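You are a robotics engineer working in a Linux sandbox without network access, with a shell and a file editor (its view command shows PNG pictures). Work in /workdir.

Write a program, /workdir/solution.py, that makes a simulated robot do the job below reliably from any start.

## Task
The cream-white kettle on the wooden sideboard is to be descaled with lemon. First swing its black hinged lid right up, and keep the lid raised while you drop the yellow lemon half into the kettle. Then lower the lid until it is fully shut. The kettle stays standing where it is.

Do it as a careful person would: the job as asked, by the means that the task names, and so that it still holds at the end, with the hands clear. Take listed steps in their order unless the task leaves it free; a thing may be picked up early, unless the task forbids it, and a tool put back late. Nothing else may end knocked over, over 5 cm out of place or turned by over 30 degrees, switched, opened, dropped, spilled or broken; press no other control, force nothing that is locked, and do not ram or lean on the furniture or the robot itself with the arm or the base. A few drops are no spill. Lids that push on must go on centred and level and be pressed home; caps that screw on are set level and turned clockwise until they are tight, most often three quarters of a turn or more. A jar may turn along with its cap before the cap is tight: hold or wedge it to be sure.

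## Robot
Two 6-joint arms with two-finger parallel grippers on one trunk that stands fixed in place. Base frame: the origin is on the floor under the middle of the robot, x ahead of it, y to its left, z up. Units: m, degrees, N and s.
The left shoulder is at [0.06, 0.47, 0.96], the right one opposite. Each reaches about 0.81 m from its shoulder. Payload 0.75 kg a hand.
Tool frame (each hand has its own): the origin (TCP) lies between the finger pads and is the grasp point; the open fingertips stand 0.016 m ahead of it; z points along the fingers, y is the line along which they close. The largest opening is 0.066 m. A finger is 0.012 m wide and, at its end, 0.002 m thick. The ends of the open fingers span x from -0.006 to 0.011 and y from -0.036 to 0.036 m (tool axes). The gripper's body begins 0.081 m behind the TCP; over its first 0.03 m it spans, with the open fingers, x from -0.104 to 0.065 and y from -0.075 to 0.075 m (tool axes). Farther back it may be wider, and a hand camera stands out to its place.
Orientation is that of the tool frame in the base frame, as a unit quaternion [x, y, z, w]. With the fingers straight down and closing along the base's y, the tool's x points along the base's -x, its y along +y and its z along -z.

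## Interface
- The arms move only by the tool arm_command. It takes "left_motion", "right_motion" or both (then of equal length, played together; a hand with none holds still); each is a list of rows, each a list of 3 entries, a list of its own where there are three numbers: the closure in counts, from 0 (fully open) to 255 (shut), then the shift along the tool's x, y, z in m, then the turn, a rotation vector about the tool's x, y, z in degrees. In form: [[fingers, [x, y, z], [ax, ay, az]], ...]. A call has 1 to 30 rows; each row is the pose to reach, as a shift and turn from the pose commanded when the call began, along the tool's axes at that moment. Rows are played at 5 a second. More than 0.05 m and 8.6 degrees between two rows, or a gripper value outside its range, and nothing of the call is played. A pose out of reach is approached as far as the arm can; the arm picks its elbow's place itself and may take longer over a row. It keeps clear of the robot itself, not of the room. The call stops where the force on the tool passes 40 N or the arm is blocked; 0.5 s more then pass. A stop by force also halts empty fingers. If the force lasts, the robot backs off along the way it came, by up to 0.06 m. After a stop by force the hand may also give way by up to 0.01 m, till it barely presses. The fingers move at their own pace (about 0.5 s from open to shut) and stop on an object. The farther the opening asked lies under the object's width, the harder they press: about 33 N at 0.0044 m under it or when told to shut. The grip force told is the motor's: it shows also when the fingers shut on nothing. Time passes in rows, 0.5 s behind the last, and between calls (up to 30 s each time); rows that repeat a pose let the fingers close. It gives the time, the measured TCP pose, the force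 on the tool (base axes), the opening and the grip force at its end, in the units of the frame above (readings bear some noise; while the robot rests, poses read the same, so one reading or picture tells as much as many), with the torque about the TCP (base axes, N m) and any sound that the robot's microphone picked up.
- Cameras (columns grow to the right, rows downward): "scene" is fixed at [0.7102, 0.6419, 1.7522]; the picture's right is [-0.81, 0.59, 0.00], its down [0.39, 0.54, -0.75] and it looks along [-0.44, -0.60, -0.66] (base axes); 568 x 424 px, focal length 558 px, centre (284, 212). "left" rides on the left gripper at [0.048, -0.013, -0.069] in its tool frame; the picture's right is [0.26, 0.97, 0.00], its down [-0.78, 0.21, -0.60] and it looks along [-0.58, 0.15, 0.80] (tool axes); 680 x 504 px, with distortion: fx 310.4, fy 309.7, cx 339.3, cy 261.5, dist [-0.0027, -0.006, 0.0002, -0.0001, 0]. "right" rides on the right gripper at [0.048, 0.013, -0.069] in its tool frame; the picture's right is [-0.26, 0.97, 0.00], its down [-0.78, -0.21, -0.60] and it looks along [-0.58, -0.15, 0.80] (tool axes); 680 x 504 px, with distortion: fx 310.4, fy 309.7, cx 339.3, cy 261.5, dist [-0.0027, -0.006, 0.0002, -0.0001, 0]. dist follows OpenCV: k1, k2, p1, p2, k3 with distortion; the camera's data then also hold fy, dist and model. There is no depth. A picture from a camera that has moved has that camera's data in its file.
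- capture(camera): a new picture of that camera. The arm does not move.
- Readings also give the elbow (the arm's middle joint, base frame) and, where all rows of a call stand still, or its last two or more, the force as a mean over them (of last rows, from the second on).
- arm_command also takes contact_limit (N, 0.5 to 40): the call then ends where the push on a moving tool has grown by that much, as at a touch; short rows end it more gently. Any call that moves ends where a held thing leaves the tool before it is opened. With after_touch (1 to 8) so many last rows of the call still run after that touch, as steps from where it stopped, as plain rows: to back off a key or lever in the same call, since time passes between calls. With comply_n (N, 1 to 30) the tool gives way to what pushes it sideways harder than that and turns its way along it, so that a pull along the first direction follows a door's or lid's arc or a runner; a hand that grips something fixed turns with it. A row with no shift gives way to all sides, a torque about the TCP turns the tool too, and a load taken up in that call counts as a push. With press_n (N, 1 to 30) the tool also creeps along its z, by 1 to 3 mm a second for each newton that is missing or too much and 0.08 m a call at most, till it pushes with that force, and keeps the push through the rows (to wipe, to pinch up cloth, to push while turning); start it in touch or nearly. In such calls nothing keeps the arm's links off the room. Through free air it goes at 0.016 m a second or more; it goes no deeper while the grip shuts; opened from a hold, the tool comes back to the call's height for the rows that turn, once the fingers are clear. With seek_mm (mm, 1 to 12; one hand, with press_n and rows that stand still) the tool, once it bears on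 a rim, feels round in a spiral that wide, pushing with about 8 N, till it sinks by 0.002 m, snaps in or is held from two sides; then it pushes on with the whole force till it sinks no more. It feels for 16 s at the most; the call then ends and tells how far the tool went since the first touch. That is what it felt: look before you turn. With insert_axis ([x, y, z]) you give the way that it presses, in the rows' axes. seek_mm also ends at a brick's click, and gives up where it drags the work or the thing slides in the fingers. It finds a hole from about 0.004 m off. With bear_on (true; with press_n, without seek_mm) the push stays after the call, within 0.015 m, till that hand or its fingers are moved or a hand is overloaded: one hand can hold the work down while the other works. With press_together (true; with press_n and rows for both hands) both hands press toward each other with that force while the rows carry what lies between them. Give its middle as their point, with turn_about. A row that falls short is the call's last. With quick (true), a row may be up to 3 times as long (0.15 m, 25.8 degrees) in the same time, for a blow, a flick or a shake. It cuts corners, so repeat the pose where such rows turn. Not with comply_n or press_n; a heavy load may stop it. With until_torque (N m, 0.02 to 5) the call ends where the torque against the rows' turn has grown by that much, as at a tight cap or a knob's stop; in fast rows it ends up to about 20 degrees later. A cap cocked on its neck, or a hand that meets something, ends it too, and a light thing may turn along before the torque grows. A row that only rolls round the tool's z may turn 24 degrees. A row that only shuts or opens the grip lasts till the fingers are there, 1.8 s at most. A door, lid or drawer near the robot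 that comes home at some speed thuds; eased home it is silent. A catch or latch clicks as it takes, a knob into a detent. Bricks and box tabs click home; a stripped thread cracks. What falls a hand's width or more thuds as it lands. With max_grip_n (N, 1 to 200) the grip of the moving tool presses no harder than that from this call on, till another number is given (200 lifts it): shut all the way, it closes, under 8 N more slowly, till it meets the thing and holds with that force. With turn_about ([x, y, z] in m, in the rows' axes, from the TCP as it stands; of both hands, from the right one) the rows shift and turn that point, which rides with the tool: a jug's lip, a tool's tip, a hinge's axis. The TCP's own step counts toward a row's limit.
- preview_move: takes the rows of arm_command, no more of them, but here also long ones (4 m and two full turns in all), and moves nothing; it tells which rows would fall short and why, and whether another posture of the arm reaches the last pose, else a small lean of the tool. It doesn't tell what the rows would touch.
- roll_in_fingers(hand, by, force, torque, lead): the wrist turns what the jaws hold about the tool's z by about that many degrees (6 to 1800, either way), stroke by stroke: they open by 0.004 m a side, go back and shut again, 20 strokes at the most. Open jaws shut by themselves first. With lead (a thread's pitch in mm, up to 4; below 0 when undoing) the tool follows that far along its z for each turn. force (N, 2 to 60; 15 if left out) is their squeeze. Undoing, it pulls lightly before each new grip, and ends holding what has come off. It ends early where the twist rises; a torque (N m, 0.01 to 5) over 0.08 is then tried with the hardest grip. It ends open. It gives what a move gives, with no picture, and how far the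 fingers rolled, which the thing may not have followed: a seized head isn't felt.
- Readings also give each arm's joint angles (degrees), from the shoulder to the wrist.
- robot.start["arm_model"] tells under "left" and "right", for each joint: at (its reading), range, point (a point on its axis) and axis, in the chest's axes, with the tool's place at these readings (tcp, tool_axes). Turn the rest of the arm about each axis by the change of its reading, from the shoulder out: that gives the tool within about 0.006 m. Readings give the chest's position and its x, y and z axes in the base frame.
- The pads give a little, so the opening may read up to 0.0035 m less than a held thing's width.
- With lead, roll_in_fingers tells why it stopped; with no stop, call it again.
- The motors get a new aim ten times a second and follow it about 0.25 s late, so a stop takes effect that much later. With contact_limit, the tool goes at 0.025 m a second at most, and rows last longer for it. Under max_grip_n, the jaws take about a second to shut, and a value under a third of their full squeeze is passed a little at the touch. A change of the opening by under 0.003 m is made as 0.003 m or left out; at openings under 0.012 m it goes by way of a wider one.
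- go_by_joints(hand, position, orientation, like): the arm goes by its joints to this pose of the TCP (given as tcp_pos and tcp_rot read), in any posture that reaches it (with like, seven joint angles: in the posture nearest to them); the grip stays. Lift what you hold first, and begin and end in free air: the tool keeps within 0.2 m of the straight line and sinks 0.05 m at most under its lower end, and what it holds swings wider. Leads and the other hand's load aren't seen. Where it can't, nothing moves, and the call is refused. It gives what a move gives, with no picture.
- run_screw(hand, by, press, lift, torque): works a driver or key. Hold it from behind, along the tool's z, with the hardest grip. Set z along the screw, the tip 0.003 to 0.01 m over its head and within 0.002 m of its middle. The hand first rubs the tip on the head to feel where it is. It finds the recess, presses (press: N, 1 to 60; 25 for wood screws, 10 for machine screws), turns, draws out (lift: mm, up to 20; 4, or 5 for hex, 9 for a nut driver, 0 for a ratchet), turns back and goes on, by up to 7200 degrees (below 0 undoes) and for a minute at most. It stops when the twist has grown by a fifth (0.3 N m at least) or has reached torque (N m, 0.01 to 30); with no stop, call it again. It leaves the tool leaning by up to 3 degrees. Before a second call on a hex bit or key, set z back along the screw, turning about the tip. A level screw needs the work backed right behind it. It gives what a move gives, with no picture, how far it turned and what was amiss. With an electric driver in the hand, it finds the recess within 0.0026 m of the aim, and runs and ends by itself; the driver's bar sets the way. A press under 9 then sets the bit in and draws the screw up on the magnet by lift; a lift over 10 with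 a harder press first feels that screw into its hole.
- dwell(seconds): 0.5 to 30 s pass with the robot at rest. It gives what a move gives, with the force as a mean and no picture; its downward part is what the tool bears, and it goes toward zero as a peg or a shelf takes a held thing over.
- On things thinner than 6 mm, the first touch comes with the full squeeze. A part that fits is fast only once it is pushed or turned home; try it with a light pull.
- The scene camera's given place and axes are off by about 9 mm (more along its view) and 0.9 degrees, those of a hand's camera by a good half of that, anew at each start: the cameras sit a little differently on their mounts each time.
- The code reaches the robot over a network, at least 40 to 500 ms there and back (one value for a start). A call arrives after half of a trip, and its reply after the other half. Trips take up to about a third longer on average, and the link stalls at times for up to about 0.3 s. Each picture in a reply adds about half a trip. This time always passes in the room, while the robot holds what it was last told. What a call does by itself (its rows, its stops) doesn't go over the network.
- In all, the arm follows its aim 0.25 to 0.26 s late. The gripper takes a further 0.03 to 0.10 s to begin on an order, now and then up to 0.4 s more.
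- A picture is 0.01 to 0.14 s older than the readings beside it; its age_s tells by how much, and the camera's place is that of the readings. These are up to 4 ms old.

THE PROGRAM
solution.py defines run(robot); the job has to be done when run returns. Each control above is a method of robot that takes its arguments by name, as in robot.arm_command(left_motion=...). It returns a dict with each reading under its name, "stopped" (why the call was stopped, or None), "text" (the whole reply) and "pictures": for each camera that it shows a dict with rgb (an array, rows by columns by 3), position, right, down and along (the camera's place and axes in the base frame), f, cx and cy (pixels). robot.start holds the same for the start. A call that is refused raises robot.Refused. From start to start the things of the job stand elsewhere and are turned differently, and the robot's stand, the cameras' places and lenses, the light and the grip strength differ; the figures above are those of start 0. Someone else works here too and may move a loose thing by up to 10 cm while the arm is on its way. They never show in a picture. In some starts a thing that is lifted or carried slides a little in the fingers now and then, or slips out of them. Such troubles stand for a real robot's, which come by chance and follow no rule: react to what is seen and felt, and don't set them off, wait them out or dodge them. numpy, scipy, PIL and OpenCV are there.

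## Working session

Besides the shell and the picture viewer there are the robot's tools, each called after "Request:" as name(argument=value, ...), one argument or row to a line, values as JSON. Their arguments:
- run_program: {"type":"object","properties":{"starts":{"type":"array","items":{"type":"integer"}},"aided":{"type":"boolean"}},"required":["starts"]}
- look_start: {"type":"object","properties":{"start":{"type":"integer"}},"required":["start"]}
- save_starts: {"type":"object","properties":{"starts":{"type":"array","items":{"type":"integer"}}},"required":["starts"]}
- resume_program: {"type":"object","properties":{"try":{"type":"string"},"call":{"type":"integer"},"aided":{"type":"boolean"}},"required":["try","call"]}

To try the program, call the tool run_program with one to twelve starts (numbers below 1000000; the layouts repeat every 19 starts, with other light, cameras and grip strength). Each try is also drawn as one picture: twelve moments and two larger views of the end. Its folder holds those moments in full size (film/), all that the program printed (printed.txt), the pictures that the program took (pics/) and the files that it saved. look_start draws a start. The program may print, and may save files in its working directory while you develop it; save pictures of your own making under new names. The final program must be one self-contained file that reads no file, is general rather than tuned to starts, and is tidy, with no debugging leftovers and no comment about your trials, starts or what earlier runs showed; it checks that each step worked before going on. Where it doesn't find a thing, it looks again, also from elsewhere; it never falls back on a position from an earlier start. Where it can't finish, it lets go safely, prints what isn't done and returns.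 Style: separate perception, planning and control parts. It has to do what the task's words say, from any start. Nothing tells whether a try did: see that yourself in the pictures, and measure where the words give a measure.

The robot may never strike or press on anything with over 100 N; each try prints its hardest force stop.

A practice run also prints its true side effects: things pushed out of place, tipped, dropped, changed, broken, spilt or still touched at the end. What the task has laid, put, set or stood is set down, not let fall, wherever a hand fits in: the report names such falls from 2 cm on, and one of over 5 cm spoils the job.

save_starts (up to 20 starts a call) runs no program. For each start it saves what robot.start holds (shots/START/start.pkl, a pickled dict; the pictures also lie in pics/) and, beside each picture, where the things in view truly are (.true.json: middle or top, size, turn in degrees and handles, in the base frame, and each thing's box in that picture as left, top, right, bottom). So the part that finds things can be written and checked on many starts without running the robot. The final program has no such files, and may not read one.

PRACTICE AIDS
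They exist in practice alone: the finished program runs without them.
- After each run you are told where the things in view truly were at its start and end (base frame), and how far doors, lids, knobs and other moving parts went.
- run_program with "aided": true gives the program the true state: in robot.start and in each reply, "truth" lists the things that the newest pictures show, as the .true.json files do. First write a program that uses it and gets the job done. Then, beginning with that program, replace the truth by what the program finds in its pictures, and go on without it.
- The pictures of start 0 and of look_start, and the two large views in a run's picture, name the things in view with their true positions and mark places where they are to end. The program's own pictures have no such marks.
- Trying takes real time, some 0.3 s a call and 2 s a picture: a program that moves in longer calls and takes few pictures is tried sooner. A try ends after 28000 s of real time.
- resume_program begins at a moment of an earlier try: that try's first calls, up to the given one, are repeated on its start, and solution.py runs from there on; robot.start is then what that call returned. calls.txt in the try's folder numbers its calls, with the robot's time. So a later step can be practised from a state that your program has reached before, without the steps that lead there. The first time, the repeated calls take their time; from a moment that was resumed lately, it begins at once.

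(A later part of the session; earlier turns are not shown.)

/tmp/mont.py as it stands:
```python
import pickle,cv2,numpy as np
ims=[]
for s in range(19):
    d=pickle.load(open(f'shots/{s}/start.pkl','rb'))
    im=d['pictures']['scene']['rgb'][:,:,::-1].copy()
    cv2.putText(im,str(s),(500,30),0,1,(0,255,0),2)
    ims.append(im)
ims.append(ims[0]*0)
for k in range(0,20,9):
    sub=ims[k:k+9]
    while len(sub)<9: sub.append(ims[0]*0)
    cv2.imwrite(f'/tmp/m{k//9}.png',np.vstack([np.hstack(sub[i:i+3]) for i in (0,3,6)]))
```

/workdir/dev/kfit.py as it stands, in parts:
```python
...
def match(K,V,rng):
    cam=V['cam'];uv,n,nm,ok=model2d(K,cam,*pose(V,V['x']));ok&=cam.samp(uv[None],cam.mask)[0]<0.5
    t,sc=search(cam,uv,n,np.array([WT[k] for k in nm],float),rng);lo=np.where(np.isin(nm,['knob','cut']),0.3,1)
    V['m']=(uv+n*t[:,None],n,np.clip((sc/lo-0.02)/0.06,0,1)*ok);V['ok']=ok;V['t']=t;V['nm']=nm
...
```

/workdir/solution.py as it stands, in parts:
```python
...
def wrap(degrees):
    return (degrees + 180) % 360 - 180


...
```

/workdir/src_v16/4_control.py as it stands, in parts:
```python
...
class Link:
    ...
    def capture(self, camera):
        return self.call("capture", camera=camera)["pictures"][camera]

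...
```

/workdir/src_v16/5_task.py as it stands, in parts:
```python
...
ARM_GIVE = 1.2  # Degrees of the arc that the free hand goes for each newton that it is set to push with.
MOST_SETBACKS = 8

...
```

```bash
cd /workdir && cat dev/wrap.py; ls; ls runs | tail -20; which pylint flake8 pycodestyle vulture ruff
```

```text
import pickle as _pickle
_run = run


class _Log:
    def __init__(self, robot):
        self._robot, self.log = robot, [("start", {}, robot.start)]
        self.start, self.Refused = robot.start, robot.Refused

    def __getattr__(self, name):
        def call(**kw):
            reply = getattr(self._robot, name)(**kw)
            self.log.append((name, kw, reply))
            return reply
        return call


def run(robot):
    log = _Log(robot)
    try:
        _run(log)
    finally:
        _pickle.dump(log.log, open("log.pkl", "wb"))


_n = [0]


def _draw(pic, cam, outline, text):
    im = (255 * pic.rgb[:, :, ::-1] ** 0.6).astype(np.uint8).copy()
    for u in pic.project(cam, outline.points):
        ok = sample(pic.free, u[None])[0] > 0.5
        cv2.circle(im, tuple((np.clip(u, -99, 2000) * 8).astype(int)), 9, (0, 255, 0) if ok else (255, 0, 0), -1, cv2.LINE_AA, 3)
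    cv2.putText(im, "%d %s" % (_n[0], text), (5, 22), 0, 0.8, (0, 255, 255), 2)
    cv2.imwrite("fit%02d.jpg" % _n[0], im)
    _n[0] += 1


_fk, _fl = fit_kettle, fit_lemon


def fit_kettle(picture, camera, shape, *a):
    f = _fk(picture, camera, shape, *a)
    _draw(picture, f.camera, shape(f.camera[:3, 3]), "%.2f %d" % (f.support, f.count))
    return f


def fit_lemon(picture, camera, place, face_up):
    r = _fl(picture, camera, place, face_up)
    c = inverse(pose(turn(face_up * 180 * X), r[0] + face_up * 0.8 * LEMON_RADIUS * Z)) @ camera
    if r[1] > 0.3:
        _draw(picture, c, lemon_outline(c[:3, 3]), "%.2f %s" % (r[1], "F" * face_up))
    return r
__pycache__
build.sh
dev
pics
runs
shots
solution.py
src
src_v12
src_v13
src_v14
src_v15
src_v16
start0
030_start319
030_start320
030_start321
031_start204
031_start233
032_start233
033_start200
033_start202
033_start206
033_start214
033_start216
033_start218
033_start224
033_start235
034_start203
034_start219
034_start221
034_start223
034_start227
034_start243which: no pylint in (/usr/local/sbin:/usr/local/bin:/usr/sbin:/usr/bin:/sbin:/bin)
which: no flake8 in (/usr/local/sbin:/usr/local/bin:/usr/sbin:/usr/bin:/sbin:/bin)
which: no pycodestyle in (/usr/local/sbin:/usr/local/bin:/usr/sbin:/usr/bin:/sbin:/bin)
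which: no vulture in (/usr/local/sbin:/usr/local/bin:/usr/sbin:/usr/bin:/sbin:/bin)
which: no ruff in (/usr/local/sbin:/usr/local/bin:/usr/sbin:/usr/bin:/sbin:/bin)
```

```bash
cd /workdir && sed -i 's/^MOST_SETBACKS = 8/MOST_SETBACKS = 10/' src/5_task.py && cat > dev/strip.py <<'EOF'
import re, sys
s = sys.stdin.read()
s = re.sub(r'def note\(\*a\):\n.*\n\n\n', '', s)
s = ''.join(l for l in s.splitlines(True)
            if not re.match(r'\s*(note\(|self\.rest = |off = inverse\(self\.on_arc)', l))
sys.stdout.write(s)
EOF
cat > build.sh <<'EOF'
cd /workdir
if [ "$1" = dev ]; then cat src/[0-9]_*.py dev/wrap.py > solution.py; else cat src/[0-9]_*.py | python3 dev/strip.py > solution.py; fi
python3 -m py_compile solution.py && wc -l solution.py
EOF
sh build.sh; awk 'length > 120 {print FILENAME": "FNR": "length}' solution.py; grep -n "note\b\|open(\|self.rest\|print(" solution.py
python3 - <<'EOF'
import ast, collections, re
src = open('/workdir/solution.py').read()
t = ast.parse(src)
loads = collections.Counter()
for n in ast.walk(t):
    if isinstance(n, ast.Name) and isinstance(n.ctx, ast.Load): loads[n.id]+=1
    if isinstance(n, ast.Attribute) and isinstance(n.ctx, ast.Load): loads[n.attr]+=1
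for n in ast.walk(t):
    if isinstance(n,(ast.FunctionDef,ast.ClassDef)) and not loads[n.name]: print('unused def', n.name)
    if isinstance(n,(ast.Import,ast.ImportFrom)):
        for a in n.names:
            if not loads[a.asname or a.name]: print('unused import', a.name)
    if isinstance(n, ast.Attribute) and isinstance(n.ctx, ast.Store) and not loads[n.attr]: print('unused attr', n.attr)
for n in t.body:
    if isinstance(n, ast.Assign):
        for m in ast.walk(n):
            if isinstance(m, ast.Name) and isinstance(m.ctx, ast.Store) and not loads[m.id]: print('unused const', m.id)
for f in ast.walk(t):
    if isinstance(f, ast.FunctionDef):
        st = {m.id for m in ast.walk(f) if isinstance(m, ast.Name) and isinstance(m.ctx, ast.Store)} | {a.arg for a in f.args.args}
        ld = {m.id for m in ast.walk(f) if isinstance(m, ast.Name) and isinstance(m.ctx, ast.Load)}
        if st-ld-{'_','self'}: print(f.name, 'unused locals', st-ld-{'_','self'})
import builtins
defined = set(dir(builtins))
for n in ast.walk(t):
    if isinstance(n, ast.Name) and isinstance(n.ctx, ast.Store): defined.add(n.id)
    if isinstance(n,(ast.FunctionDef,ast.ClassDef)): defined.add(n.name)
    if isinstance(n, ast.arg): defined.add(n.arg)
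    if isinstance(n, ast.ExceptHandler) and n.name: defined.add(n.name)
    if isinstance(n,(ast.Import,ast.ImportFrom)): defined |= {a.asname or a.name for a in n.names}
print('undefined', {n.id for n in ast.walk(t) if isinstance(n, ast.Name) and isinstance(n.ctx, ast.Load)} - defined)
EOF
sed -n '/^MOST_SETBACKS/,+6p' solution.py
```

```text
1571 solution.py
1546:                print(f"Setback: {setback}.")
1559:                print(f"Setback: {setback}.")
1561:            print("Not done: the lemon was not seen to go into the kettle.")
1563:            print("Not done: the lid is not fully shut.")
unused def run
unused def __init__
unused def __init__
unused def __init__
unused def __init__
unused def __init__
finger_outline unused locals {'_eye'}
undefined set()
MOST_SETBACKS = 10


class Job:
    def __init__(self, robot):
        self.link = Link(robot)
        self.arms = {side: Arm(self.link, side) for side in SHOULDER}
```

Request:
run_program(
  starts=[1000,1001,1002,1003,1004,1005,1006,1007,1008,1009],
  aided=false,
)

```text
start 1000: the program ran to its end; ended at 192 s after 102 calls; force stops 0; side effects: none; picture: runs/035_start1000/film.png
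truly, at the start (base frame, m): kettle lid middle [0.377, 0.085, 1.099], turned to -0.0 degrees (shut 0.0, open 82.0); lemon half middle [0.342, 0.318, 0.915], turned 163.0 degrees; kettle middle [0.374, 0.057, 0.998], turned -96.0 degrees; tea cup middle [0.328, 0.45, 0.944], turned 5.0 degrees; tea cup middle [0.328, 0.57, 0.944], turned 0.0 degrees; capsule knob middle [0.51, -0.41, 1.02], turned to -0.0 degrees (shut 0.0, open 360.0); tea cup middle [0.438, 0.5, 0.944], turned 0.0 degrees; beer ticket key middle [0.436, -0.705, 1.17], slid to -0.0 (shut 0.0, open 0.004); teapot lid middle [0.548, 0.296, 1.029], turned -90.0 degrees; green tea bottle cap middle [0.64, 0.57, 1.111], turned -90.0 degrees; teapot middle [0.548, 0.3, 0.959], turned -90.0 degrees; brass token middle [0.38, -0.21, 0.905], turned -160.0 degrees; green tea bottle middle [0.64, 0.57, 1.009], turned -90.0 degrees; brass token middle [0.38, -0.17, 0.905], turned 73.0 degrees; token tray middle [0.38, -0.17, 0.906], turned 0.0 degrees; candle drawer middle [0.443, 0.485, 0.757], slid to 0.0 (shut 0.0, open 0.32)
truly, at the end (base frame, m): kettle lid middle [0.376, 0.084, 1.099], turned to -0.0 degrees (shut 0.0, open 82.0); lemon half middle [0.391, 0.046, 0.932], turned 150.0 degrees; kettle middle [0.373, 0.056, 0.998], turned -96.0 degrees; ramen ticket key middle [0.436, -0.705, 1.37], slid to -0.0 (shut 0.0, open 0.004); toy capsule middle [0.562, -0.464, 1.182], turned 2.0 degrees; toy capsule middle [0.563, -0.401, 1.182], turned -1.0 degrees; toy capsule middle [0.562, -0.34, 1.182], turned 0.0 degrees; toy capsule middle [0.621, -0.463, 1.182], turned 3.0 degrees; toy capsule middle [0.62, -0.4, 1.182], turned -3.0 degrees; toy capsule middle [0.562, -0.277, 1.182], turned 7.0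 degrees
truly, parts that move: kettle lid turns from 0 (shut) to 82 (open) degrees: -0 at the start, -0 to 82 on the way, -0 at the end; capsule knob turns from 0 (shut) to 360 (open) degrees: -0 at the start, -0 to -0 on the way, -0 at the end; beer ticket key slides from 0 (shut) to 4 (open) mm: -0 at the start, -0 to -0 on the way, -0 at the end; candle drawer slides from 0 (shut) to 320 (open) mm: 0 at the start, 0 to 0 on the way, 0 at the end; ramen ticket key slides from 0 (shut) to 4 (open) mm: -0 at the start, -0 to -0 on the way, -0 at the end; kettle switch turns from 0 (shut) to 14 (open) degrees: -0 at the start, -0 to -0 on the way, 0 at the end; guest stick drawer slides from 0 (shut) to 320 (open) mm: 0 at the start, 0 to 0 on the way, 0 at the end

start 1001: the program ran to its end; ended at 195 s after 99 calls; force stops 0; side effects: none; picture: runs/035_start1001/film.png
truly, at the start (base frame, m): kettle lid middle [0.442, 0.022, 1.099], turned to -0.0 degrees (shut 0.0, open 82.0); lemon half middle [0.386, 0.211, 0.915], turned -89.0 degrees; kettle middle [0.44, -0.006, 0.998], turned -93.0 degrees; tea cup middle [0.4, 0.445, 0.944], turned 5.0 degrees; capsule knob middle [0.51, -0.46, 1.02], turned to -0.0 degrees (shut 0.0, open 360.0); tea cup middle [0.4, 0.565, 0.944], turned 0.0 degrees; toy capsule middle [0.563, -0.451, 1.182], turned -1.0 degrees; toy capsule middle [0.562, -0.514, 1.182], turned 2.0 degrees; toy capsule middle [0.562, -0.39, 1.182], turned 0.0 degrees; toy capsule middle [0.562, -0.327, 1.182], turned 7.0 degrees; tea cup middle [0.51, 0.495, 0.944], turned 0.0 degrees; beer ticket key middle [0.436, -0.755, 1.17], slid to -0.0 (shut 0.0, open 0.004); toy capsule middle [0.62, -0.45, 1.182], turned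 -3.0 degrees; toy capsule middle [0.621, -0.513, 1.182], turned 3.0 degrees; toy capsule middle [0.62, -0.39, 1.182], turned -4.0 degrees; brass token middle [0.38, -0.26, 0.905], turned -160.0 degrees
truly, at the end (base frame, m): kettle lid middle [0.449, 0.018, 1.099], turned to -0.0 degrees (shut 0.0, open 82.0); lemon half middle [0.468, -0.016, 0.933], turned -62.0 degrees; kettle middle [0.446, -0.01, 0.998], turned -95.0 degrees; ramen ticket key middle [0.436, -0.755, 1.37], slid to -0.0 (shut 0.0, open 0.004); edamame ticket key middle [0.436, -0.755, 1.27], slid to -0.0 (shut 0.0, open 0.004); toy capsule middle [0.563, -0.451, 1.182], turned -1.0 degrees; toy capsule middle [0.562, -0.514, 1.182], turned 2.0 degrees; toy capsule middle [0.562, -0.39, 1.182], turned 0.0 degrees; toy capsule middle [0.562, -0.327, 1.182], turned 7.0 degrees
truly, parts that move: kettle lid turns from 0 (shut) to 82 (open) degrees: -0 at the start, -0 to 82 on the way, -0 at the end; capsule knob turns from 0 (shut) to 360 (open) degrees: -0 at the start, -0 to -0 on the way, -0 at the end; beer ticket key slides from 0 (shut) to 4 (open) mm: -0 at the start, -0 to -0 on the way, -0 at the end; kettle switch turns from 0 (shut) to 14 (open) degrees: -0 at the start, -0 to -0 on the way, 0 at the end; guest stick drawer slides from 0 (shut) to 320 (open) mm: 0 at the start, 0 to 0 on the way, 0 at the end; candle drawer slides from 0 (shut) to 320 (open) mm: 0 at the start, 0 to 0 on the way, 0 at the end; ramen ticket key slides from 0 (shut) to 4 (open) mm: -0 at the start, -0 to -0 on the way, -0 at the end; edamame ticket key slides from 0 (shut) to 4 (open) mm: -0 at the start, -0 to -0 on the way, -0 at the end

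start 1002: the program ran to its end; ended at 227 s after 99 calls; force stops 0; side effects: none; picture: runs/035_start1002/film.png
truly, at the start (base frame, m): kettle lid middle [0.361, 0.071, 1.099], turned to -0.0 degrees (shut 0.0, open 82.0); lemon half middle [0.361, 0.325, 0.915], turned 38.0 degrees; kettle middle [0.389, 0.07, 0.998], turned 0.0 degrees; tea cup middle [0.328, 0.45, 0.944], turned 5.0 degrees; tea cup middle [0.328, 0.57, 0.944], turned 0.0 degrees; capsule knob middle [0.51, -0.41, 1.02], turned to -0.0 degrees (shut 0.0, open 360.0); tea cup middle [0.438, 0.5, 0.944], turned 0.0 degrees; toy capsule middle [0.562, -0.464, 1.182], turned 2.0 degrees; toy capsule middle [0.563, -0.401, 1.182], turned -1.0 degrees; beer ticket key middle [0.436, -0.705, 1.17], slid to -0.0 (shut 0.0, open 0.004); toy capsule middle [0.562, -0.34, 1.182], turned 0.0 degrees; edamame ticket key middle [0.436, -0.705, 1.27], slid to -0.0 (shut 0.0, open 0.004); toy capsule middle [0.621, -0.463, 1.182], turned 3.0 degrees; toy capsule middle [0.562, -0.277, 1.182], turned 7.0 degrees; toy capsule middle [0.62, -0.4, 1.182], turned -3.0 degrees; teapot lid middle [0.548, 0.296, 1.029], turned -90.0 degrees
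truly, at the end (base frame, m): kettle lid middle [0.364, 0.069, 1.099], turned to -0.0 degrees (shut 0.0, open 82.0); lemon half middle [0.38, 0.029, 0.933], turned 74.0 degrees; kettle middle [0.392, 0.066, 0.998], turned -3.0 degrees
truly, parts that move: kettle lid turns from 0 (shut) to 82 (open) degrees: -0 at the start, -0 to 82 on the way, -0 at the end; capsule knob turns from 0 (shut) to 360 (open) degrees: -0 at the start, -0 to -0 on the way, -0 at the end; beer ticket key slides from 0 (shut) to 4 (open) mm: -0 at the start, -0 to -0 on the way, -0 at the end; edamame ticket key slides from 0 (shut) to 4 (open) mm: -0 at the start, -0 to -0 on the way, -0 at the end; candle drawer slides from 0 (shut) to 320 (open) mm: 0 at the start, 0 to 0 on the way, 0 at the end; kettle switch turns from 0 (shut) to 14 (open) degrees: -0 at the start, -0 to -0 on the way, 0 at the end; guest stick drawer slides from 0 (shut) to 320 (open) mm: 0 at the start, 0 to 0 on the way, 0 at the end

start 1003: the program ran to its end; ended at 219 s after 109 calls; force stops 0; side effects: none; picture: runs/035_start1003/film.png
truly, at the start (base frame, m): kettle lid middle [0.388, 0.021, 1.099], turned to -0.0 degrees (shut 0.0, open 82.0); lemon half middle [0.354, 0.193, 0.915], turned -5.0 degrees; kettle middle [0.416, 0.02, 0.998], turned 0.0 degrees; tea cup middle [0.355, 0.52, 0.944], turned 0.0 degrees; tea cup middle [0.355, 0.4, 0.944], turned 5.0 degrees; capsule knob middle [0.51, -0.46, 1.02], turned to -0.0 degrees (shut 0.0, open 360.0); toy capsule middle [0.563, -0.451, 1.182], turned -1.0 degrees; toy capsule middle [0.562, -0.514, 1.182], turned 2.0 degrees; toy capsule middle [0.562, -0.39, 1.182], turned 0.0 degrees; tea cup middle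 [0.465, 0.45, 0.944], turned 0.0 degrees; toy capsule middle [0.562, -0.327, 1.182], turned 7.0 degrees; beer ticket key middle [0.436, -0.755, 1.17], slid to -0.0 (shut 0.0, open 0.004); toy capsule middle [0.62, -0.45, 1.182], turned -3.0 degrees; toy capsule middle [0.621, -0.513, 1.182], turned 3.0 degrees; toy capsule middle [0.62, -0.39, 1.182], turned -4.0 degrees; edamame ticket key middle [0.436, -0.755, 1.27], slid to -0.0 (shut 0.0, open 0.004)
truly, at the end (base frame, m): kettle lid middle [0.391, 0.017, 1.099], turned to -0.0 degrees (shut 0.0, open 82.0); lemon half middle [0.405, -0.02, 0.933], turned 67.0 degrees; kettle middle [0.419, 0.014, 0.998], turned -4.0 degrees
truly, parts that move: kettle lid turns from 0 (shut) to 82 (open) degrees: -0 at the start, -0 to 80.1 on the way, -0 at the end; capsule knob turns from 0 (shut) to 360 (open) degrees: -0 at the start, -0 to -0 on the way, -0 at the end; beer ticket key slides from 0 (shut) to 4 (open) mm: -0 at the start, -0 to -0 on the way, -0 at the end; edamame ticket key slides from 0 (shut) to 4 (open) mm: -0 at the start, -0 to -0 on the way, -0 at the end; candle drawer slides from 0 (shut) to 320 (open) mm: 0 at the start, 0 to 0 on the way, 0 at the end; kettle switch turns from 0 (shut) to 14 (open) degrees: -0 at the start, -0 to -0 on the way, 0 at the end; guest stick drawer slides from 0 (shut) to 320 (open) mm: 0 at the start, 0 to 0 on the way, 0 at the end

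start 1004: the program ran to its end; ended at 230 s after 124 calls; force stops 0; side effects: none; picture: runs/035_start1004/film.png
truly, at the start (base frame, m): kettle lid middle [0.444, -0.002, 1.099], turned to -0.0 degrees (shut 0.0, open 82.0); lemon half middle [0.416, 0.28, 0.915], turned -178.0 degrees; kettle middle [0.472, -0.003, 0.998], turned -1.0 degrees; tea cup middle [0.45, 0.475, 0.944], turned 5.0 degrees; capsule knob middle [0.56, -0.46, 1.02], turned to -0.0 degrees (shut 0.0, open 360.0); tea cup middle [0.45, 0.595, 0.944], turned 0.0 degrees; beer ticket key middle [0.486, -0.755, 1.17], slid to -0.0 (shut 0.0, open 0.004); toy capsule middle [0.612, -0.327, 1.182], turned 7.0 degrees; tea cup middle [0.56, 0.525, 0.944], turned 0.0 degrees; brass token middle [0.43, -0.26, 0.905], turned -160.0 degrees; brass token middle [0.43, -0.22, 0.905], turned 73.0 degrees; token tray middle [0.43, -0.22, 0.906], turned 0.0 degrees; green tea bottle cap middle [0.69, 0.52, 1.111], turned -90.0 degrees; toy capsule middle [0.672, -0.326, 1.182], turned -1.0 degrees; brass token middle [0.43, -0.18, 0.905], turned -92.0 degrees; teapot lid middle [0.67, 0.321, 1.029], turned -90.0 degrees
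truly, at the end (base frame, m): kettle lid middle [0.445, -0.005, 1.099], turned to -0.0 degrees (shut 0.0, open 82.0); kettle middle [0.473, -0.007, 0.998], turned -4.0 degrees
truly, parts that move: kettle lid turns from 0 (shut) to 82 (open) degrees: -0 at the start, -0 to 79.3 on the way, -0 at the end; capsule knob turns from 0 (shut) to 360 (open) degrees: -0 at the start, -0 to -0 on the way, -0 at the end; beer ticket key slides from 0 (shut) to 4 (open) mm: -0 at the start, -0 to -0 on the way, -0 at the end; candle drawer slides from 0 (shut) to 320 (open) mm: 0 at the start, 0 to 0 on the way, 0 at the end; kettle switch turns from 0 (shut) to 14 (open) degrees: -0 at the start, -0 to -0 on the way, 0 at the end; guest stick drawer slides from 0 (shut) to 320 (open) mm: 0 at the start, 0 to 0 on the way, 0 at the end

start 1005: the program ran to its end; ended at 198 s after 98 calls; force stops 0; side effects: none; picture: runs/035_start1005/film.png
truly, at the start (base frame, m): kettle lid middle [0.486, 0.031, 1.099], turned to -0.0 degrees (shut 0.0, open 82.0); lemon half middle [0.443, 0.239, 0.915], turned 54.0 degrees; kettle middle [0.477, 0.004, 0.998], turned -109.0 degrees; tea cup middle [0.45, 0.434, 0.944], turned 5.0 degrees; tea cup middle [0.45, 0.554, 0.944], turned 0.0 degrees; capsule knob middle [0.56, -0.51, 1.02], turned to -0.0 degrees (shut 0.0, open 360.0); toy capsule middle [0.612, -0.44, 1.182], turned 0.0 degrees; brass token middle [0.43, -0.31, 0.905], turned -160.0 degrees; toy capsule middle [0.612, -0.377, 1.182], turned 7.0 degrees; tea cup middle [0.56, 0.484, 0.944], turned 0.0 degrees; brass token middle [0.43, -0.27, 0.905], turned 73.0 degrees; token tray middle [0.43, -0.27, 0.906], turned 0.0 degrees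; brass token middle [0.43, -0.23, 0.905], turned -92.0 degrees; green tea bottle cap middle [0.69, 0.47, 1.111], turned -90.0 degrees; green tea bottle middle [0.69, 0.47, 1.009], turned -90.0 degrees; teapot lid middle [0.67, 0.28, 1.029], turned -90.0 degrees
truly, at the end (base frame, m): kettle lid middle [0.487, 0.03, 1.099], turned to -0.0 degrees (shut 0.0, open 82.0); lemon half middle [0.49, -0.005, 0.933], turned 53.0 degrees; kettle middle [0.478, 0.004, 0.998], turned -108.0 degrees
truly, parts that move: kettle lid turns from 0 (shut) to 82 (open) degrees: -0 at the start, -0 to 81.1 on the way, -0 at the end; capsule knob turns from 0 (shut) to 360 (open) degrees: -0 at the start, -0 to -0 on the way, -0 at the end; kettle switch turns from 0 (shut) to 14 (open) degrees: -0 at the start, -0 to -0 on the way, 0 at the end; guest stick drawer slides from 0 (shut) to 320 (open) mm: 0 at the start, 0 to 0 on the way, 0 at the end; candle drawer slides from 0 (shut) to 320 (open) mm: 0 at the start, 0 to 0 on the way, 0 at the end

start 1006: the program ran to its end; ended at 208 s after 106 calls; force stops 0; side effects: none; picture: runs/035_start1006/film.png
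truly, at the start (base frame, m): kettle lid middle [0.42, -0.002, 1.099], turned to -0.0 degrees (shut 0.0, open 82.0); lemon half middle [0.33, 0.171, 0.915], turned 141.0 degrees; kettle middle [0.419, -0.03, 0.998], turned -89.0 degrees; tea cup middle [0.4, 0.411, 0.944], turned 0.0 degrees; brass token middle [0.38, -0.46, 0.905], turned -160.0 degrees; brass token middle [0.38, -0.42, 0.905], turned 73.0 degrees; toy capsule middle [0.562, -0.527, 1.182], turned 7.0 degrees; token tray middle [0.38, -0.42, 0.906], turned 0.0 degrees; brass token middle [0.38, -0.38, 0.905], turned -92.0 degrees; tea cup middle [0.4, 0.291, 0.944], turned 5.0 degrees; capsule knob middle [0.51, -0.66, 1.02], turned to -0.0 degrees (shut 0.0, open 360.0); tea cup middle [0.51, 0.341, 0.944], turned 0.0 degrees; green tea bottle cap middle [0.64, 0.32, 1.111], turned -90.0 degrees; green tea bottle middle [0.64, 0.32, 1.009], turned -90.0 degrees
truly, at the end (base frame, m): kettle lid middle [0.421, -0.005, 1.099], turned to -0.0 degrees (shut 0.0, open 82.0); lemon half middle [0.421, -0.033, 0.933], turned 160.0 degrees; kettle middle [0.42, -0.033, 0.998], turned -90.0 degrees; toy capsule middle [0.562, -0.527, 1.182], turned 7.0 degrees; toy capsule middle [0.562, -0.59, 1.182], turned 0.0 degrees; toy capsule middle [0.622, -0.526, 1.182], turned -1.0 degrees; toy capsule middle [0.62, -0.59, 1.182], turned -4.0 degrees
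truly, parts that move: kettle lid turns from 0 (shut) to 82 (open) degrees: -0 at the start, -0 to 82 on the way, -0 at the end; capsule knob turns from 0 (shut) to 360 (open) degrees: -0 at the start, -0 to -0 on the way, -0 at the end; kettle switch turns from 0 (shut) to 14 (open) degrees: -0 at the start, -0 to -0 on the way, 0 at the end; candle drawer slides from 0 (shut) to 320 (open) mm: 0 at the start, 0 to 0 on the way, 0 at the end; guest stick drawer slides from 0 (shut) to 320 (open) mm: 0 at the start, 0 to 0 on the way, 0 at the end

start 1007: the program ran to its end; ended at 215 s after 114 calls; force stops 0; side effects: none; picture: runs/035_start1007/film.png
truly, at the start (base frame, m): kettle lid middle [0.483, -0.011, 1.099], turned to -0.0 degrees (shut 0.0, open 82.0); lemon half middle [0.433, 0.156, 0.915], turned -135.0 degrees; kettle middle [0.511, -0.012, 0.998], turned 0.0 degrees; tea cup middle [0.45, 0.488, 0.944], turned 0.0 degrees; tea cup middle [0.45, 0.368, 0.944], turned 5.0 degrees; capsule knob middle [0.56, -0.46, 1.02], turned to -0.0 degrees (shut 0.0, open 360.0); toy capsule middle [0.613, -0.451, 1.182], turned -1.0 degrees; toy capsule middle [0.612, -0.514, 1.182], turned 2.0 degrees; toy capsule middle [0.612, -0.39, 1.182], turned 0.0 degrees; beer ticket key middle [0.486, -0.755, 1.17], slid to -0.0 (shut 0.0, open 0.004); toy capsule middle [0.612, -0.327, 1.182], turned 7.0 degrees; tea cup middle [0.56, 0.418, 0.944], turned 0.0 degrees; brass token middle [0.43, -0.26, 0.905], turned -160.0 degrees; toy capsule middle [0.67, -0.45, 1.182], turned -3.0 degrees; toy capsule middle [0.671, -0.513, 1.182], turned 3.0 degrees; brass token middle [0.43, -0.22, 0.905], turned 73.0 degrees
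truly, at the end (base frame, m): kettle lid middle [0.484, -0.015, 1.099], turned to -0.0 degrees (shut 0.0, open 82.0); kettle middle [0.512, -0.017, 0.998], turned -2.0 degrees
truly, parts that move: kettle lid turns from 0 (shut) to 82 (open) degrees: -0 at the start, -0 to 82 on the way, -0 at the end; capsule knob turns from 0 (shut) to 360 (open) degrees: -0 at the start, -0 to -0 on the way, -0 at the end; beer ticket key slides from 0 (shut) to 4 (open) mm: -0 at the start, -0 to -0 on the way, -0 at the end; kettle switch turns from 0 (shut) to 14 (open) degrees: -0 at the start, -0 to -0 on the way, 0 at the end; guest stick drawer slides from 0 (shut) to 320 (open) mm: 0 at the start, 0 to 0 on the way, 0 at the end

start 1008: the program ran to its end; ended at 255 s after 123 calls; force stops 0; side effects: none; picture: runs/035_start1008/film.png
truly, at the start (base frame, m): kettle lid middle [0.433, -0.056, 1.099], turned to -0.0 degrees (shut 0.0, open 82.0); lemon half middle [0.365, 0.123, 0.915], turned -21.0 degrees; kettle middle [0.461, -0.057, 0.998], turned 0.0 degrees; tea cup middle [0.4, 0.443, 0.944], turned 0.0 degrees; capsule knob middle [0.51, -0.46, 1.02], turned to -0.0 degrees (shut 0.0, open 360.0); toy capsule middle [0.563, -0.451, 1.182], turned -1.0 degrees; toy capsule middle [0.562, -0.514, 1.182], turned 2.0 degrees; toy capsule middle [0.562, -0.39, 1.182], turned 0.0 degrees; tea cup middle [0.4, 0.323, 0.944], turned 5.0 degrees; toy capsule middle [0.562, -0.327, 1.182], turned 7.0 degrees; beer ticket key middle [0.436, -0.755, 1.17], slid to -0.0 (shut 0.0, open 0.004); tea cup middle [0.51, 0.373, 0.944], turned 0.0 degrees; toy capsule middle [0.62, -0.45, 1.182], turned -3.0 degrees; toy capsule middle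 [0.621, -0.513, 1.182], turned 3.0 degrees; toy capsule middle [0.62, -0.39, 1.182], turned -4.0 degrees; brass token middle [0.38, -0.26, 0.905], turned -160.0 degrees
truly, at the end (base frame, m): kettle lid middle [0.434, -0.059, 1.099], turned to -0.0 degrees (shut 0.0, open 82.0); kettle middle [0.462, -0.06, 0.998], turned -2.0 degrees; tea cup middle [0.4, 0.323, 0.944], turned 5.0 degrees; tea cup middle [0.4, 0.443, 0.944], turned 0.0 degrees
truly, parts that move: kettle lid turns from 0 (shut) to 82 (open) degrees: -0 at the start, -0 to 82 on the way, -0 at the end; capsule knob turns from 0 (shut) to 360 (open) degrees: -0 at the start, -0 to -0 on the way, -0 at the end; beer ticket key slides from 0 (shut) to 4 (open) mm: -0 at the start, -0 to -0 on the way, -0 at the end; candle drawer slides from 0 (shut) to 320 (open) mm: 0 at the start, 0 to 0 on the way, 0 at the end; kettle switch turns from 0 (shut) to 14 (open) degrees: -0 at the start, -0 to -0 on the way, 0 at the end; guest stick drawer slides from 0 (shut) to 320 (open) mm: 0 at the start, 0 to 0 on the way, 0 at the end
Setback: the lemon is not where it was seen.

start 1009: the program ran to its end; ended at 204 s after 108 calls; force stops 0; side effects: none; picture: runs/035_start1009/film.png
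truly, at the start (base frame, m): kettle lid middle [0.481, -0.073, 1.099], turned to -0.0 degrees (shut 0.0, open 82.0); lemon half middle [0.429, 0.116, 0.915], turned -45.0 degrees; kettle middle [0.482, -0.101, 0.998], turned -87.0 degrees; tea cup middle [0.45, 0.4, 0.944], turned 0.0 degrees; brass token middle [0.43, -0.41, 0.905], turned -160.0 degrees; brass token middle [0.43, -0.37, 0.905], turned 73.0 degrees; token tray middle [0.43, -0.37, 0.906], turned 0.0 degrees; toy capsule middle [0.612, -0.477, 1.182], turned 7.0 degrees; brass token middle [0.43, -0.33, 0.905], turned -92.0 degrees; toy capsule middle [0.612, -0.54, 1.182], turned 0.0 degrees; capsule knob middle [0.56, -0.61, 1.02], turned to -0.0 degrees (shut 0.0, open 360.0); tea cup middle [0.45, 0.28, 0.944], turned 5.0 degrees; toy capsule middle [0.613, -0.601, 1.182], turned -1.0 degrees; tea cup middle [0.56, 0.33, 0.944], turned 0.0 degrees; toy capsule middle [0.612, -0.664, 1.182], turned 2.0 degrees; toy capsule middle [0.672, -0.476, 1.182], turned -1.0 degrees
truly, at the end (base frame, m): kettle lid middle [0.482, -0.078, 1.099], turned to -0.0 degrees (shut 0.0, open 82.0); lemon half middle [0.479, -0.111, 0.933], turned -49.0 degrees; kettle middle [0.483, -0.106, 0.998], turned -87.0 degrees; toy capsule middle [0.612, -0.477, 1.182], turned 7.0 degrees; toy capsule middle [0.612, -0.54, 1.182], turned 0.0 degrees
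truly, parts that move: kettle lid turns from 0 (shut) to 82 (open) degrees: -0 at the start, -0 to 81.7 on the way, -0 at the end; capsule knob turns from 0 (shut) to 360 (open) degrees: -0 at the start, -0 to -0 on the way, -0 at the end; kettle switch turns from 0 (shut) to 14 (open) degrees: -0 at the start, -0 to -0 on the way, 0 at the end; guest stick drawer slides from 0 (shut) to 320 (open) mm: 0 at the start, 0 to 0 on the way, 0 at the end; candle drawer slides from 0 (shut) to 320 (open) mm: 0 at the start, 0 to 0 on the way, 0 at the end
```

```bash
cd /workdir && for s in runs/035_*; do echo "$s: $(cat $s/printed.txt | tr '\n' '|')"; done; ls runs/035_start1008 runs/035_start1008/film runs/035_start1008/pics; md5sum solution.py; grep -n -i "thud\|click" runs/035_start1004/calls.txt | head
```

```text
runs/035_start1000: 
runs/035_start1001: 
runs/035_start1002: 
runs/035_start1003: 
runs/035_start1004: 
runs/035_start1005: 
runs/035_start1006: 
runs/035_start1007: 
runs/035_start1008: Setback: the lemon is not where it was seen.|
runs/035_start1009: 
runs/035_start1008:
calls.txt
film
film.png
pics
printed.txt
solution.py

runs/035_start1008/film:
00_0s.png
01_11s.png
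02_38s.png
03_58s.png
04_75s.png
05_94s.png
06_106s.png
07_131s.png
08_156s.png
09_186s.png
10_219s.png
11_255s.png

runs/035_start1008/pics:
000_left.json
000_left.png
000_right.json
000_right.png
000_scene.json
000_scene.png
001_scene.json
001_scene.png
002_scene.json
002_scene.png
007_right.json
007_right.png
013_right.json
013_right.png
016_right.json
016_right.png
018_right.json
018_right.png
025_left.json
025_left.png
033_left.json
033_left.png
055_right.json
055_right.png
059_right.json
059_right.png
062_right.json
062_right.png
067_right.json
067_right.png
078_left.json
078_left.png
088_left.json
088_left.png
090_left.json
090_left.png
096_scene.json
096_scene.png
098_left.json
098_left.png
102_left.json
102_left.png
104_left.json
104_left.png
106_left.json
106_left.png
120_left.json
120_left.png
127_scene.json
127_scene.png
129_left.json
129_left.png
131_left.json
131_left.png
133_left.json
133_left.png
149_right.json
149_right.png
d6e62ad2079505183e8d9815b5b219b9  solution.py
```

View /workdir/runs/035_start1008/film.png

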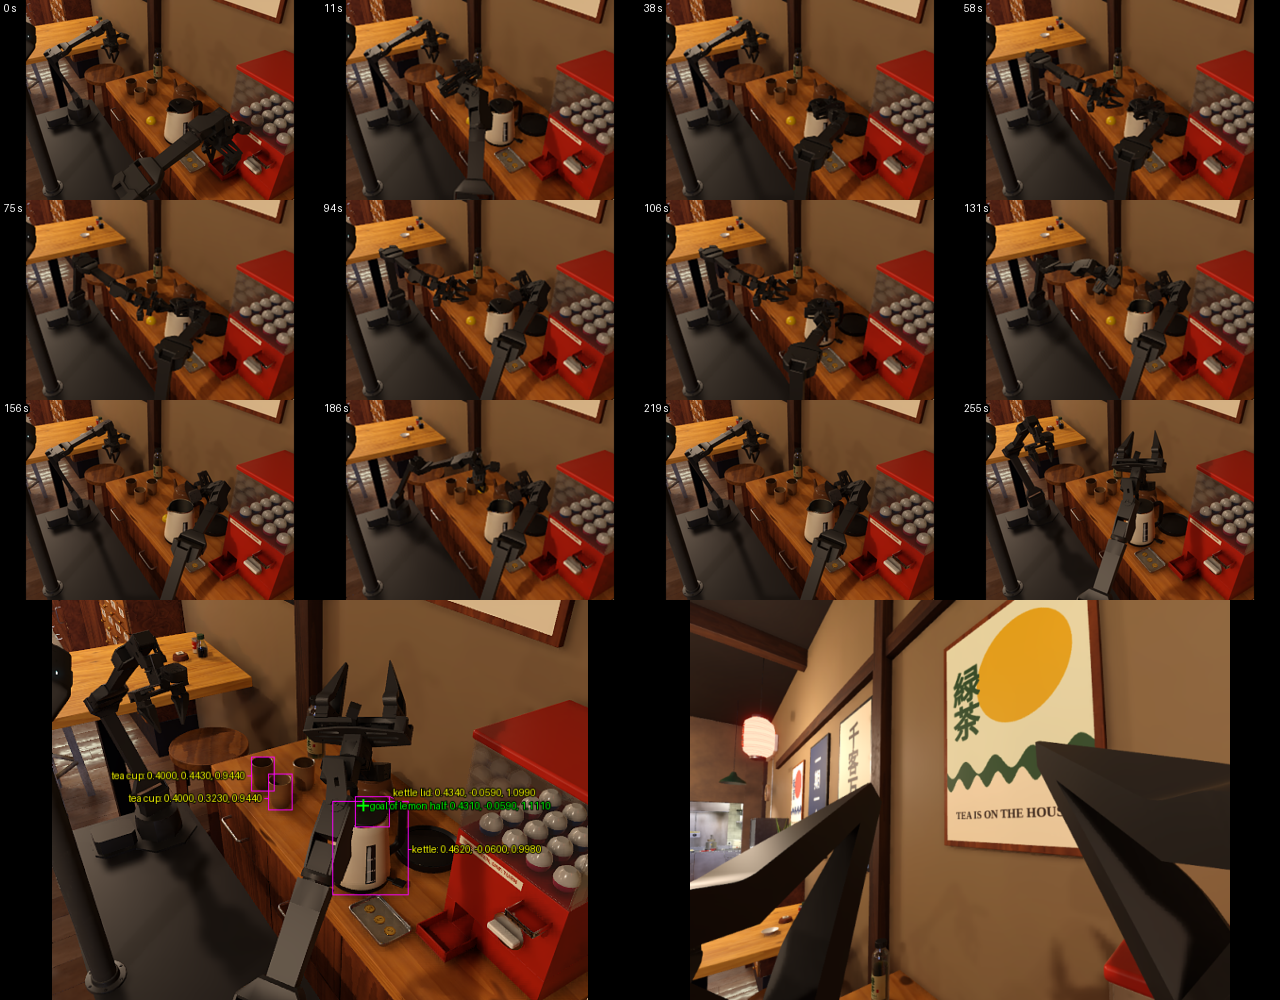

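```bash
cd /workdir && for s in 1004 1007 1008; do echo $s; ls runs/035_start$s/pics/*.png | xargs -n1 basename | tr '\n' ' '; echo; done; sed -n 68,125p runs/035_start1008/calls.txt | cut -c1-150; cat dev/mont.py
```

```text
1004
000_left.png 000_right.png 000_scene.png 001_scene.png 002_scene.png 007_right.png 013_right.png 016_right.png 018_right.png 030_left.png 038_left.png 061_right.png 065_right.png 068_right.png 073_right.png 098_left.png 105_left.png 107_left.png 109_left.png 120_left.png 127_scene.png 129_left.png 131_left.png 133_left.png 151_right.png 
1007
000_left.png 000_right.png 000_scene.png 001_scene.png 002_scene.png 006_right.png 012_right.png 015_right.png 017_right.png 024_left.png 032_left.png 055_right.png 059_right.png 062_right.png 067_right.png 084_left.png 092_left.png 094_left.png 096_left.png 107_left.png 114_scene.png 116_left.png 118_left.png 120_left.png 140_right.png 
1008
000_left.png 000_right.png 000_scene.png 001_scene.png 002_scene.png 007_right.png 013_right.png 016_right.png 018_right.png 025_left.png 033_left.png 055_right.png 059_right.png 062_right.png 067_right.png 078_left.png 088_left.png 090_left.png 096_scene.png 098_left.png 102_left.png 104_left.png 106_left.png 120_left.png 127_scene.png 129_left.png 131_left.png 133_left.png 149_right.png 
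68 138.7 s arm_command
69 138.8 s capture
70 141.7 s arm_command
71 141.8 s capture
72 143.9 s arm_command
73 148.0 s arm_command
74 152.6 s arm_command
75 155.7 s arm_command
76 155.8 s capture
77 158.8 s arm_command
78 158.9 s capture
79 163.8 s arm_command
80 165.6 s arm_command
81 165.7 s capture
82 170.4 s arm_command
83 170.5 s capture
84 171.9 s arm_command
85 172.1 s capture
86 174.7 s arm_command
87 176.7 s arm_command
88 178.4 s arm_command
89 180.9 s arm_command
90 185.8 s arm_command
91 190.5 s arm_command
92 195.2 s arm_command
93 196.5 s arm_command
94 200.9 s arm_command
95 202.6 s arm_command
96 202.7 s capture
97 205.2 s arm_command
98 209.9 s arm_command
99 211.8 s arm_command
100 216.4 s arm_command
101 219.3 s arm_command
102 219.4 s capture
103 222.4 s arm_command
104 222.5 s capture
105 224.4 s arm_command
106 224.7 s capture
107 227.5 s arm_command
108 227.6 s capture
109 230.4 s arm_command
110 233.0 s arm_command
111 235.7 s arm_command
112 238.3 s arm_command
113 239.4 s arm_command
114 240.4 s arm_command
115 241.5 s arm_command
116 242.5 s arm_command
117 243.6 s arm_command
118 244.6 s arm_command
119 246.3 s arm_command
120 247.9 s arm_command
121 250.4 s arm_command
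122 250.5 s capture
123 255.4 s arm_command
import sys,cv2,numpy as np
def mont(ims,cols=3,scale=1.0,out='/tmp/m.png',gamma=1.0):
    h=max(i.shape[0] for i in ims);w=max(i.shape[1] for i in ims)
    ims=[cv2.copyMakeBorder(i,0,h-i.shape[0],0,w-i.shape[1],0) for i in ims]
    while len(ims)%cols: ims.append(ims[0]*0)
    M=np.vstack([np.hstack(ims[i:i+cols]) for i in range(0,len(ims),cols)])
    if gamma!=1: M=(255*(M/255.)**gamma).astype(np.uint8)
    if scale!=1: M=cv2.resize(M,None,fx=scale,fy=scale,interpolation=cv2.INTER_AREA if scale<1 else cv2.INTER_CUBIC)
    cv2.imwrite(out,M)
if __name__=='__main__':
    cols,scale,g=int(sys.argv[1]),float(sys.argv[2]),float(sys.argv[3])
    ims=[]
    for f in sys.argv[4:]:
        i=cv2.imread(f);cv2.putText(i,f.split('/')[-1][:-4],(5,20),0,0.7,(0,255,0),2);ims.append(i)
    mont(ims,cols,scale,gamma=g)
```

```bash
cd /workdir/runs && python3 ../dev/mont.py 4 0.6 0.7 035_start1004/pics/{109_left,120_left,127_scene,151_right}.png 035_start1007/pics/{096_left,107_left,114_scene,140_right}.png 035_start1008/pics/{096_scene,120_left,127_scene,149_right}.png
```

```text
(no output)
```

View /tmp/m.png

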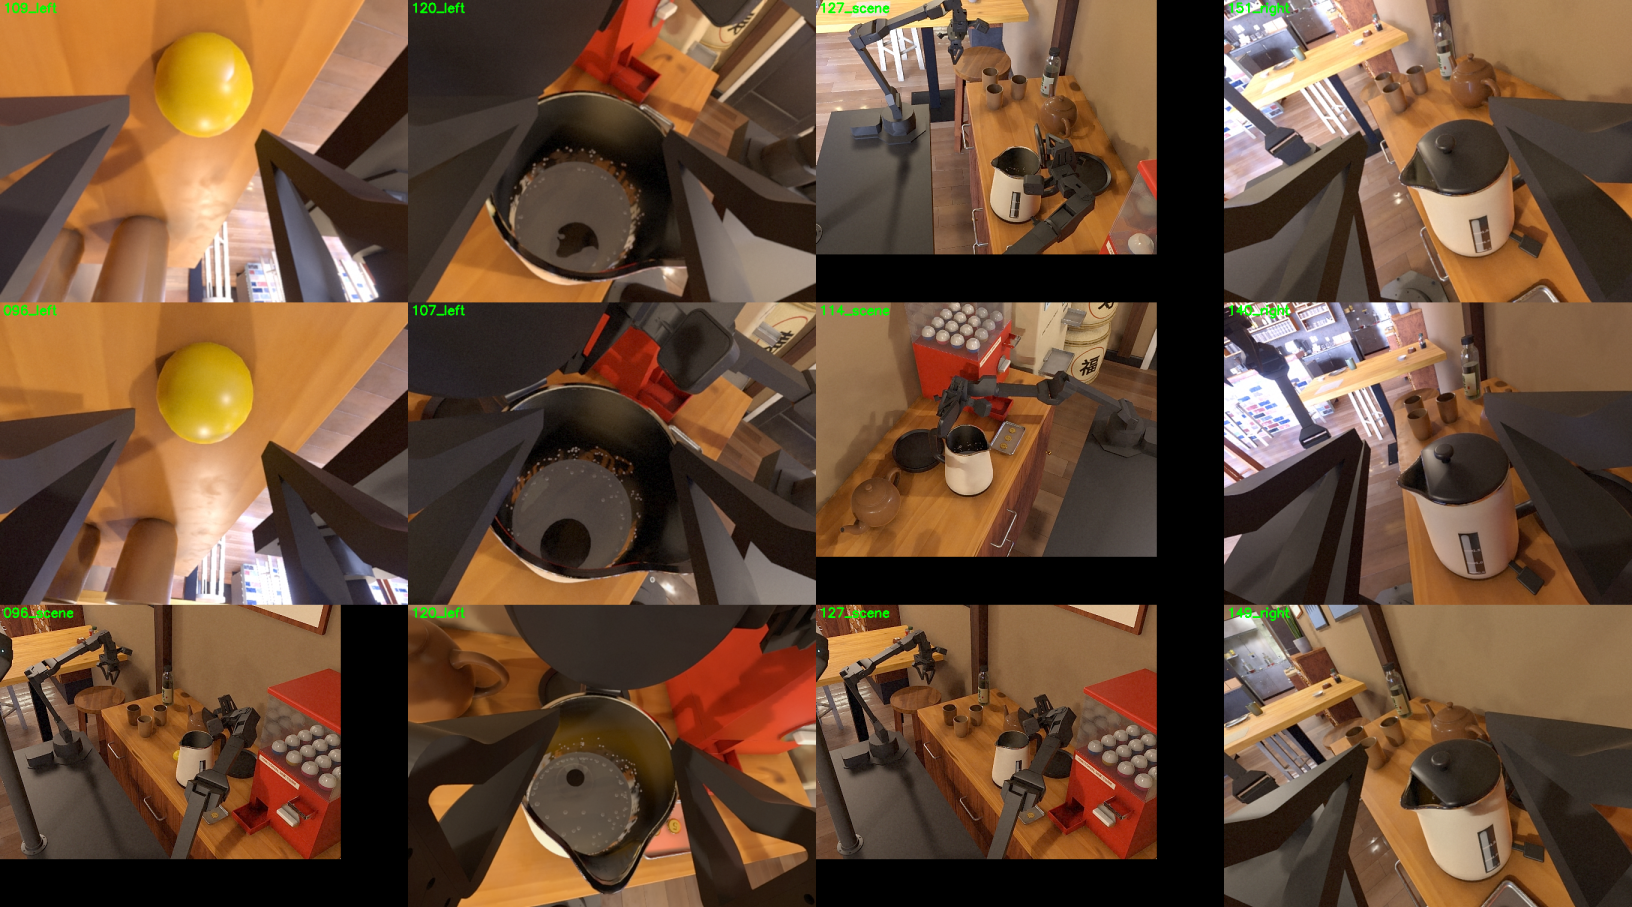

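```bash
cd /workdir && cp solution.py final_solution_v17.py && cp -r src src_v17 && for s in 1004 1007 1008; do echo $s; grep capture runs/035_start$s/calls.txt | tail -7 | tr '\n' ';'; echo; done
cat > solution.py <<'EOF'
def run(robot):
    reply = robot.capture(camera="left")
    print([t for t in reply.get("truth", []) if "lemon" in str(t) or "kettle" in str(t)])
EOF
```

```text
1004
87 160.2 s capture;96 180.2 s capture;101 195.0 s capture;103 197.6 s capture;105 199.5 s capture;107 202.0 s capture;123 225.9 s capture;
1007
76 141.6 s capture;85 161.5 s capture;90 176.8 s capture;92 179.5 s capture;94 181.4 s capture;96 183.9 s capture;113 209.9 s capture;
1008
85 172.1 s capture;96 202.7 s capture;102 219.4 s capture;104 222.5 s capture;106 224.7 s capture;108 227.6 s capture;122 250.5 s capture;
```

Request:
resume_program(
  try="runs/035_start1004",
  call=96,
  aided=true,
)

```text
start 1004: the program ran to its end; ended at 180 s after 1 calls; force stops 0; side effects: kettle lid is still touched; picture: runs/036_start1004/film.png
truly, at the start (base frame, m): kettle lid middle [0.444, -0.002, 1.099], turned to -0.0 degrees (shut 0.0, open 82.0); lemon half middle [0.416, 0.28, 0.915], turned -178.0 degrees; kettle middle [0.472, -0.003, 0.998], turned -1.0 degrees; tea cup middle [0.45, 0.475, 0.944], turned 5.0 degrees; capsule knob middle [0.56, -0.46, 1.02], turned to -0.0 degrees (shut 0.0, open 360.0); tea cup middle [0.45, 0.595, 0.944], turned 0.0 degrees; beer ticket key middle [0.486, -0.755, 1.17], slid to -0.0 (shut 0.0, open 0.004); toy capsule middle [0.612, -0.327, 1.182], turned 7.0 degrees; tea cup middle [0.56, 0.525, 0.944], turned 0.0 degrees; brass token middle [0.43, -0.26, 0.905], turned -160.0 degrees; brass token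 middle [0.43, -0.22, 0.905], turned 73.0 degrees; token tray middle [0.43, -0.22, 0.906], turned 0.0 degrees; green tea bottle cap middle [0.69, 0.52, 1.111], turned -90.0 degrees; toy capsule middle [0.672, -0.326, 1.182], turned -1.0 degrees; brass token middle [0.43, -0.18, 0.905], turned -92.0 degrees; teapot lid middle [0.67, 0.321, 1.029], turned -90.0 degrees
truly, at the end (base frame, m): kettle lid middle [0.492, -0.008, 1.156], turned to 79.2 degrees (shut 0.0, open 82.0); lemon half middle [0.415, 0.026, 0.93], turned 105.0 degrees; kettle middle [0.473, -0.007, 0.998], turned -4.0 degrees; kettle switch middle [0.491, -0.105, 0.922], turned to 0.0 degrees (shut 0.0, open 14.0); token tray middle [0.43, -0.22, 0.906], turned 0.0 degrees; toy capsule middle [0.612, -0.327, 1.182], turned 7.0 degrees; kettle base middle [0.69, 0.073, 0.911], turned -90.0 degrees; toy capsule middle [0.672, -0.326, 1.182], turned -1.0 degrees; teapot lid middle [0.67, 0.321, 1.029], turned -90.0 degrees; guest stick drawer middle [0.489, 0.025, 0.708], slid to 0.0 (shut 0.0, open 0.32); teapot middle [0.67, 0.325, 0.959], turned -90.0 degrees
truly, parts that move: kettle lid turns from 0 (shut) to 82 (open) degrees: -0 at the start, -0 to 79.2 on the way, 79.2 at the end; capsule knob turns from 0 (shut) to 360 (open) degrees: -0 at the start, -0 to -0 on the way, -0 at the end; beer ticket key slides from 0 (shut) to 4 (open) mm: -0 at the start, -0 to -0 on the way, -0 at the end; candle drawer slides from 0 (shut) to 320 (open) mm: 0 at the start, 0 to 0 on the way, 0 at the end; kettle switch turns from 0 (shut) to 14 (open) degrees: -0 at the start, -0 to -0 on the way, 0 at the end; guest stick drawer slides from 0 (shut) to 320 (open) mm: 0 at the start, 0 to 0 on the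 way, 0 at the end
[{'name': 'kettle lid', 'centre': [0.492, -0.008, 1.156], 'handles': [[0.512, -0.01, 1.176]], 'moves': 'turns', 'axis': [0.06, 1.0, 0.0], 'pivot': [0.503, -0.009, 1.099], 'now': 79.2, 'shut_open': [0.0, 82.0]}, {'name': 'lemon half', 'centre': [0.416, 0.026, 0.93], 'size': [0.058, 0.058, 0.03], 'yaw': 107.0, 'tilt': 180, 'foot_top_z': [0.915, 0.945]}, {'name': 'kettle', 'centre': [0.473, -0.007, 0.998], 'size': [0.219, 0.156, 0.196], 'yaw': -4.0, 'tilt': 0, 'foot_top_z': [0.9, 1.096], 'handles': [[0.566, -0.013, 1.013]]}, {'name': 'kettle switch', 'centre': [0.491, -0.105, 0.922], 'handles': [[0.493, -0.109, 0.926]], 'moves': 'turns', 'axis': [0.9, 0.44, 0.0], 'pivot': [0.473, -0.07, 0.922], 'now': 0.0, 'shut_open': [0.0, 14.0]}, {'name': 'kettle base', 'centre': [0.69, 0.073, 0.911], 'size': [0.179, 0.179, 0.023], 'yaw': -90.0, 'tilt': 0, 'foot_top_z': [0.9, 0.923]}]
```

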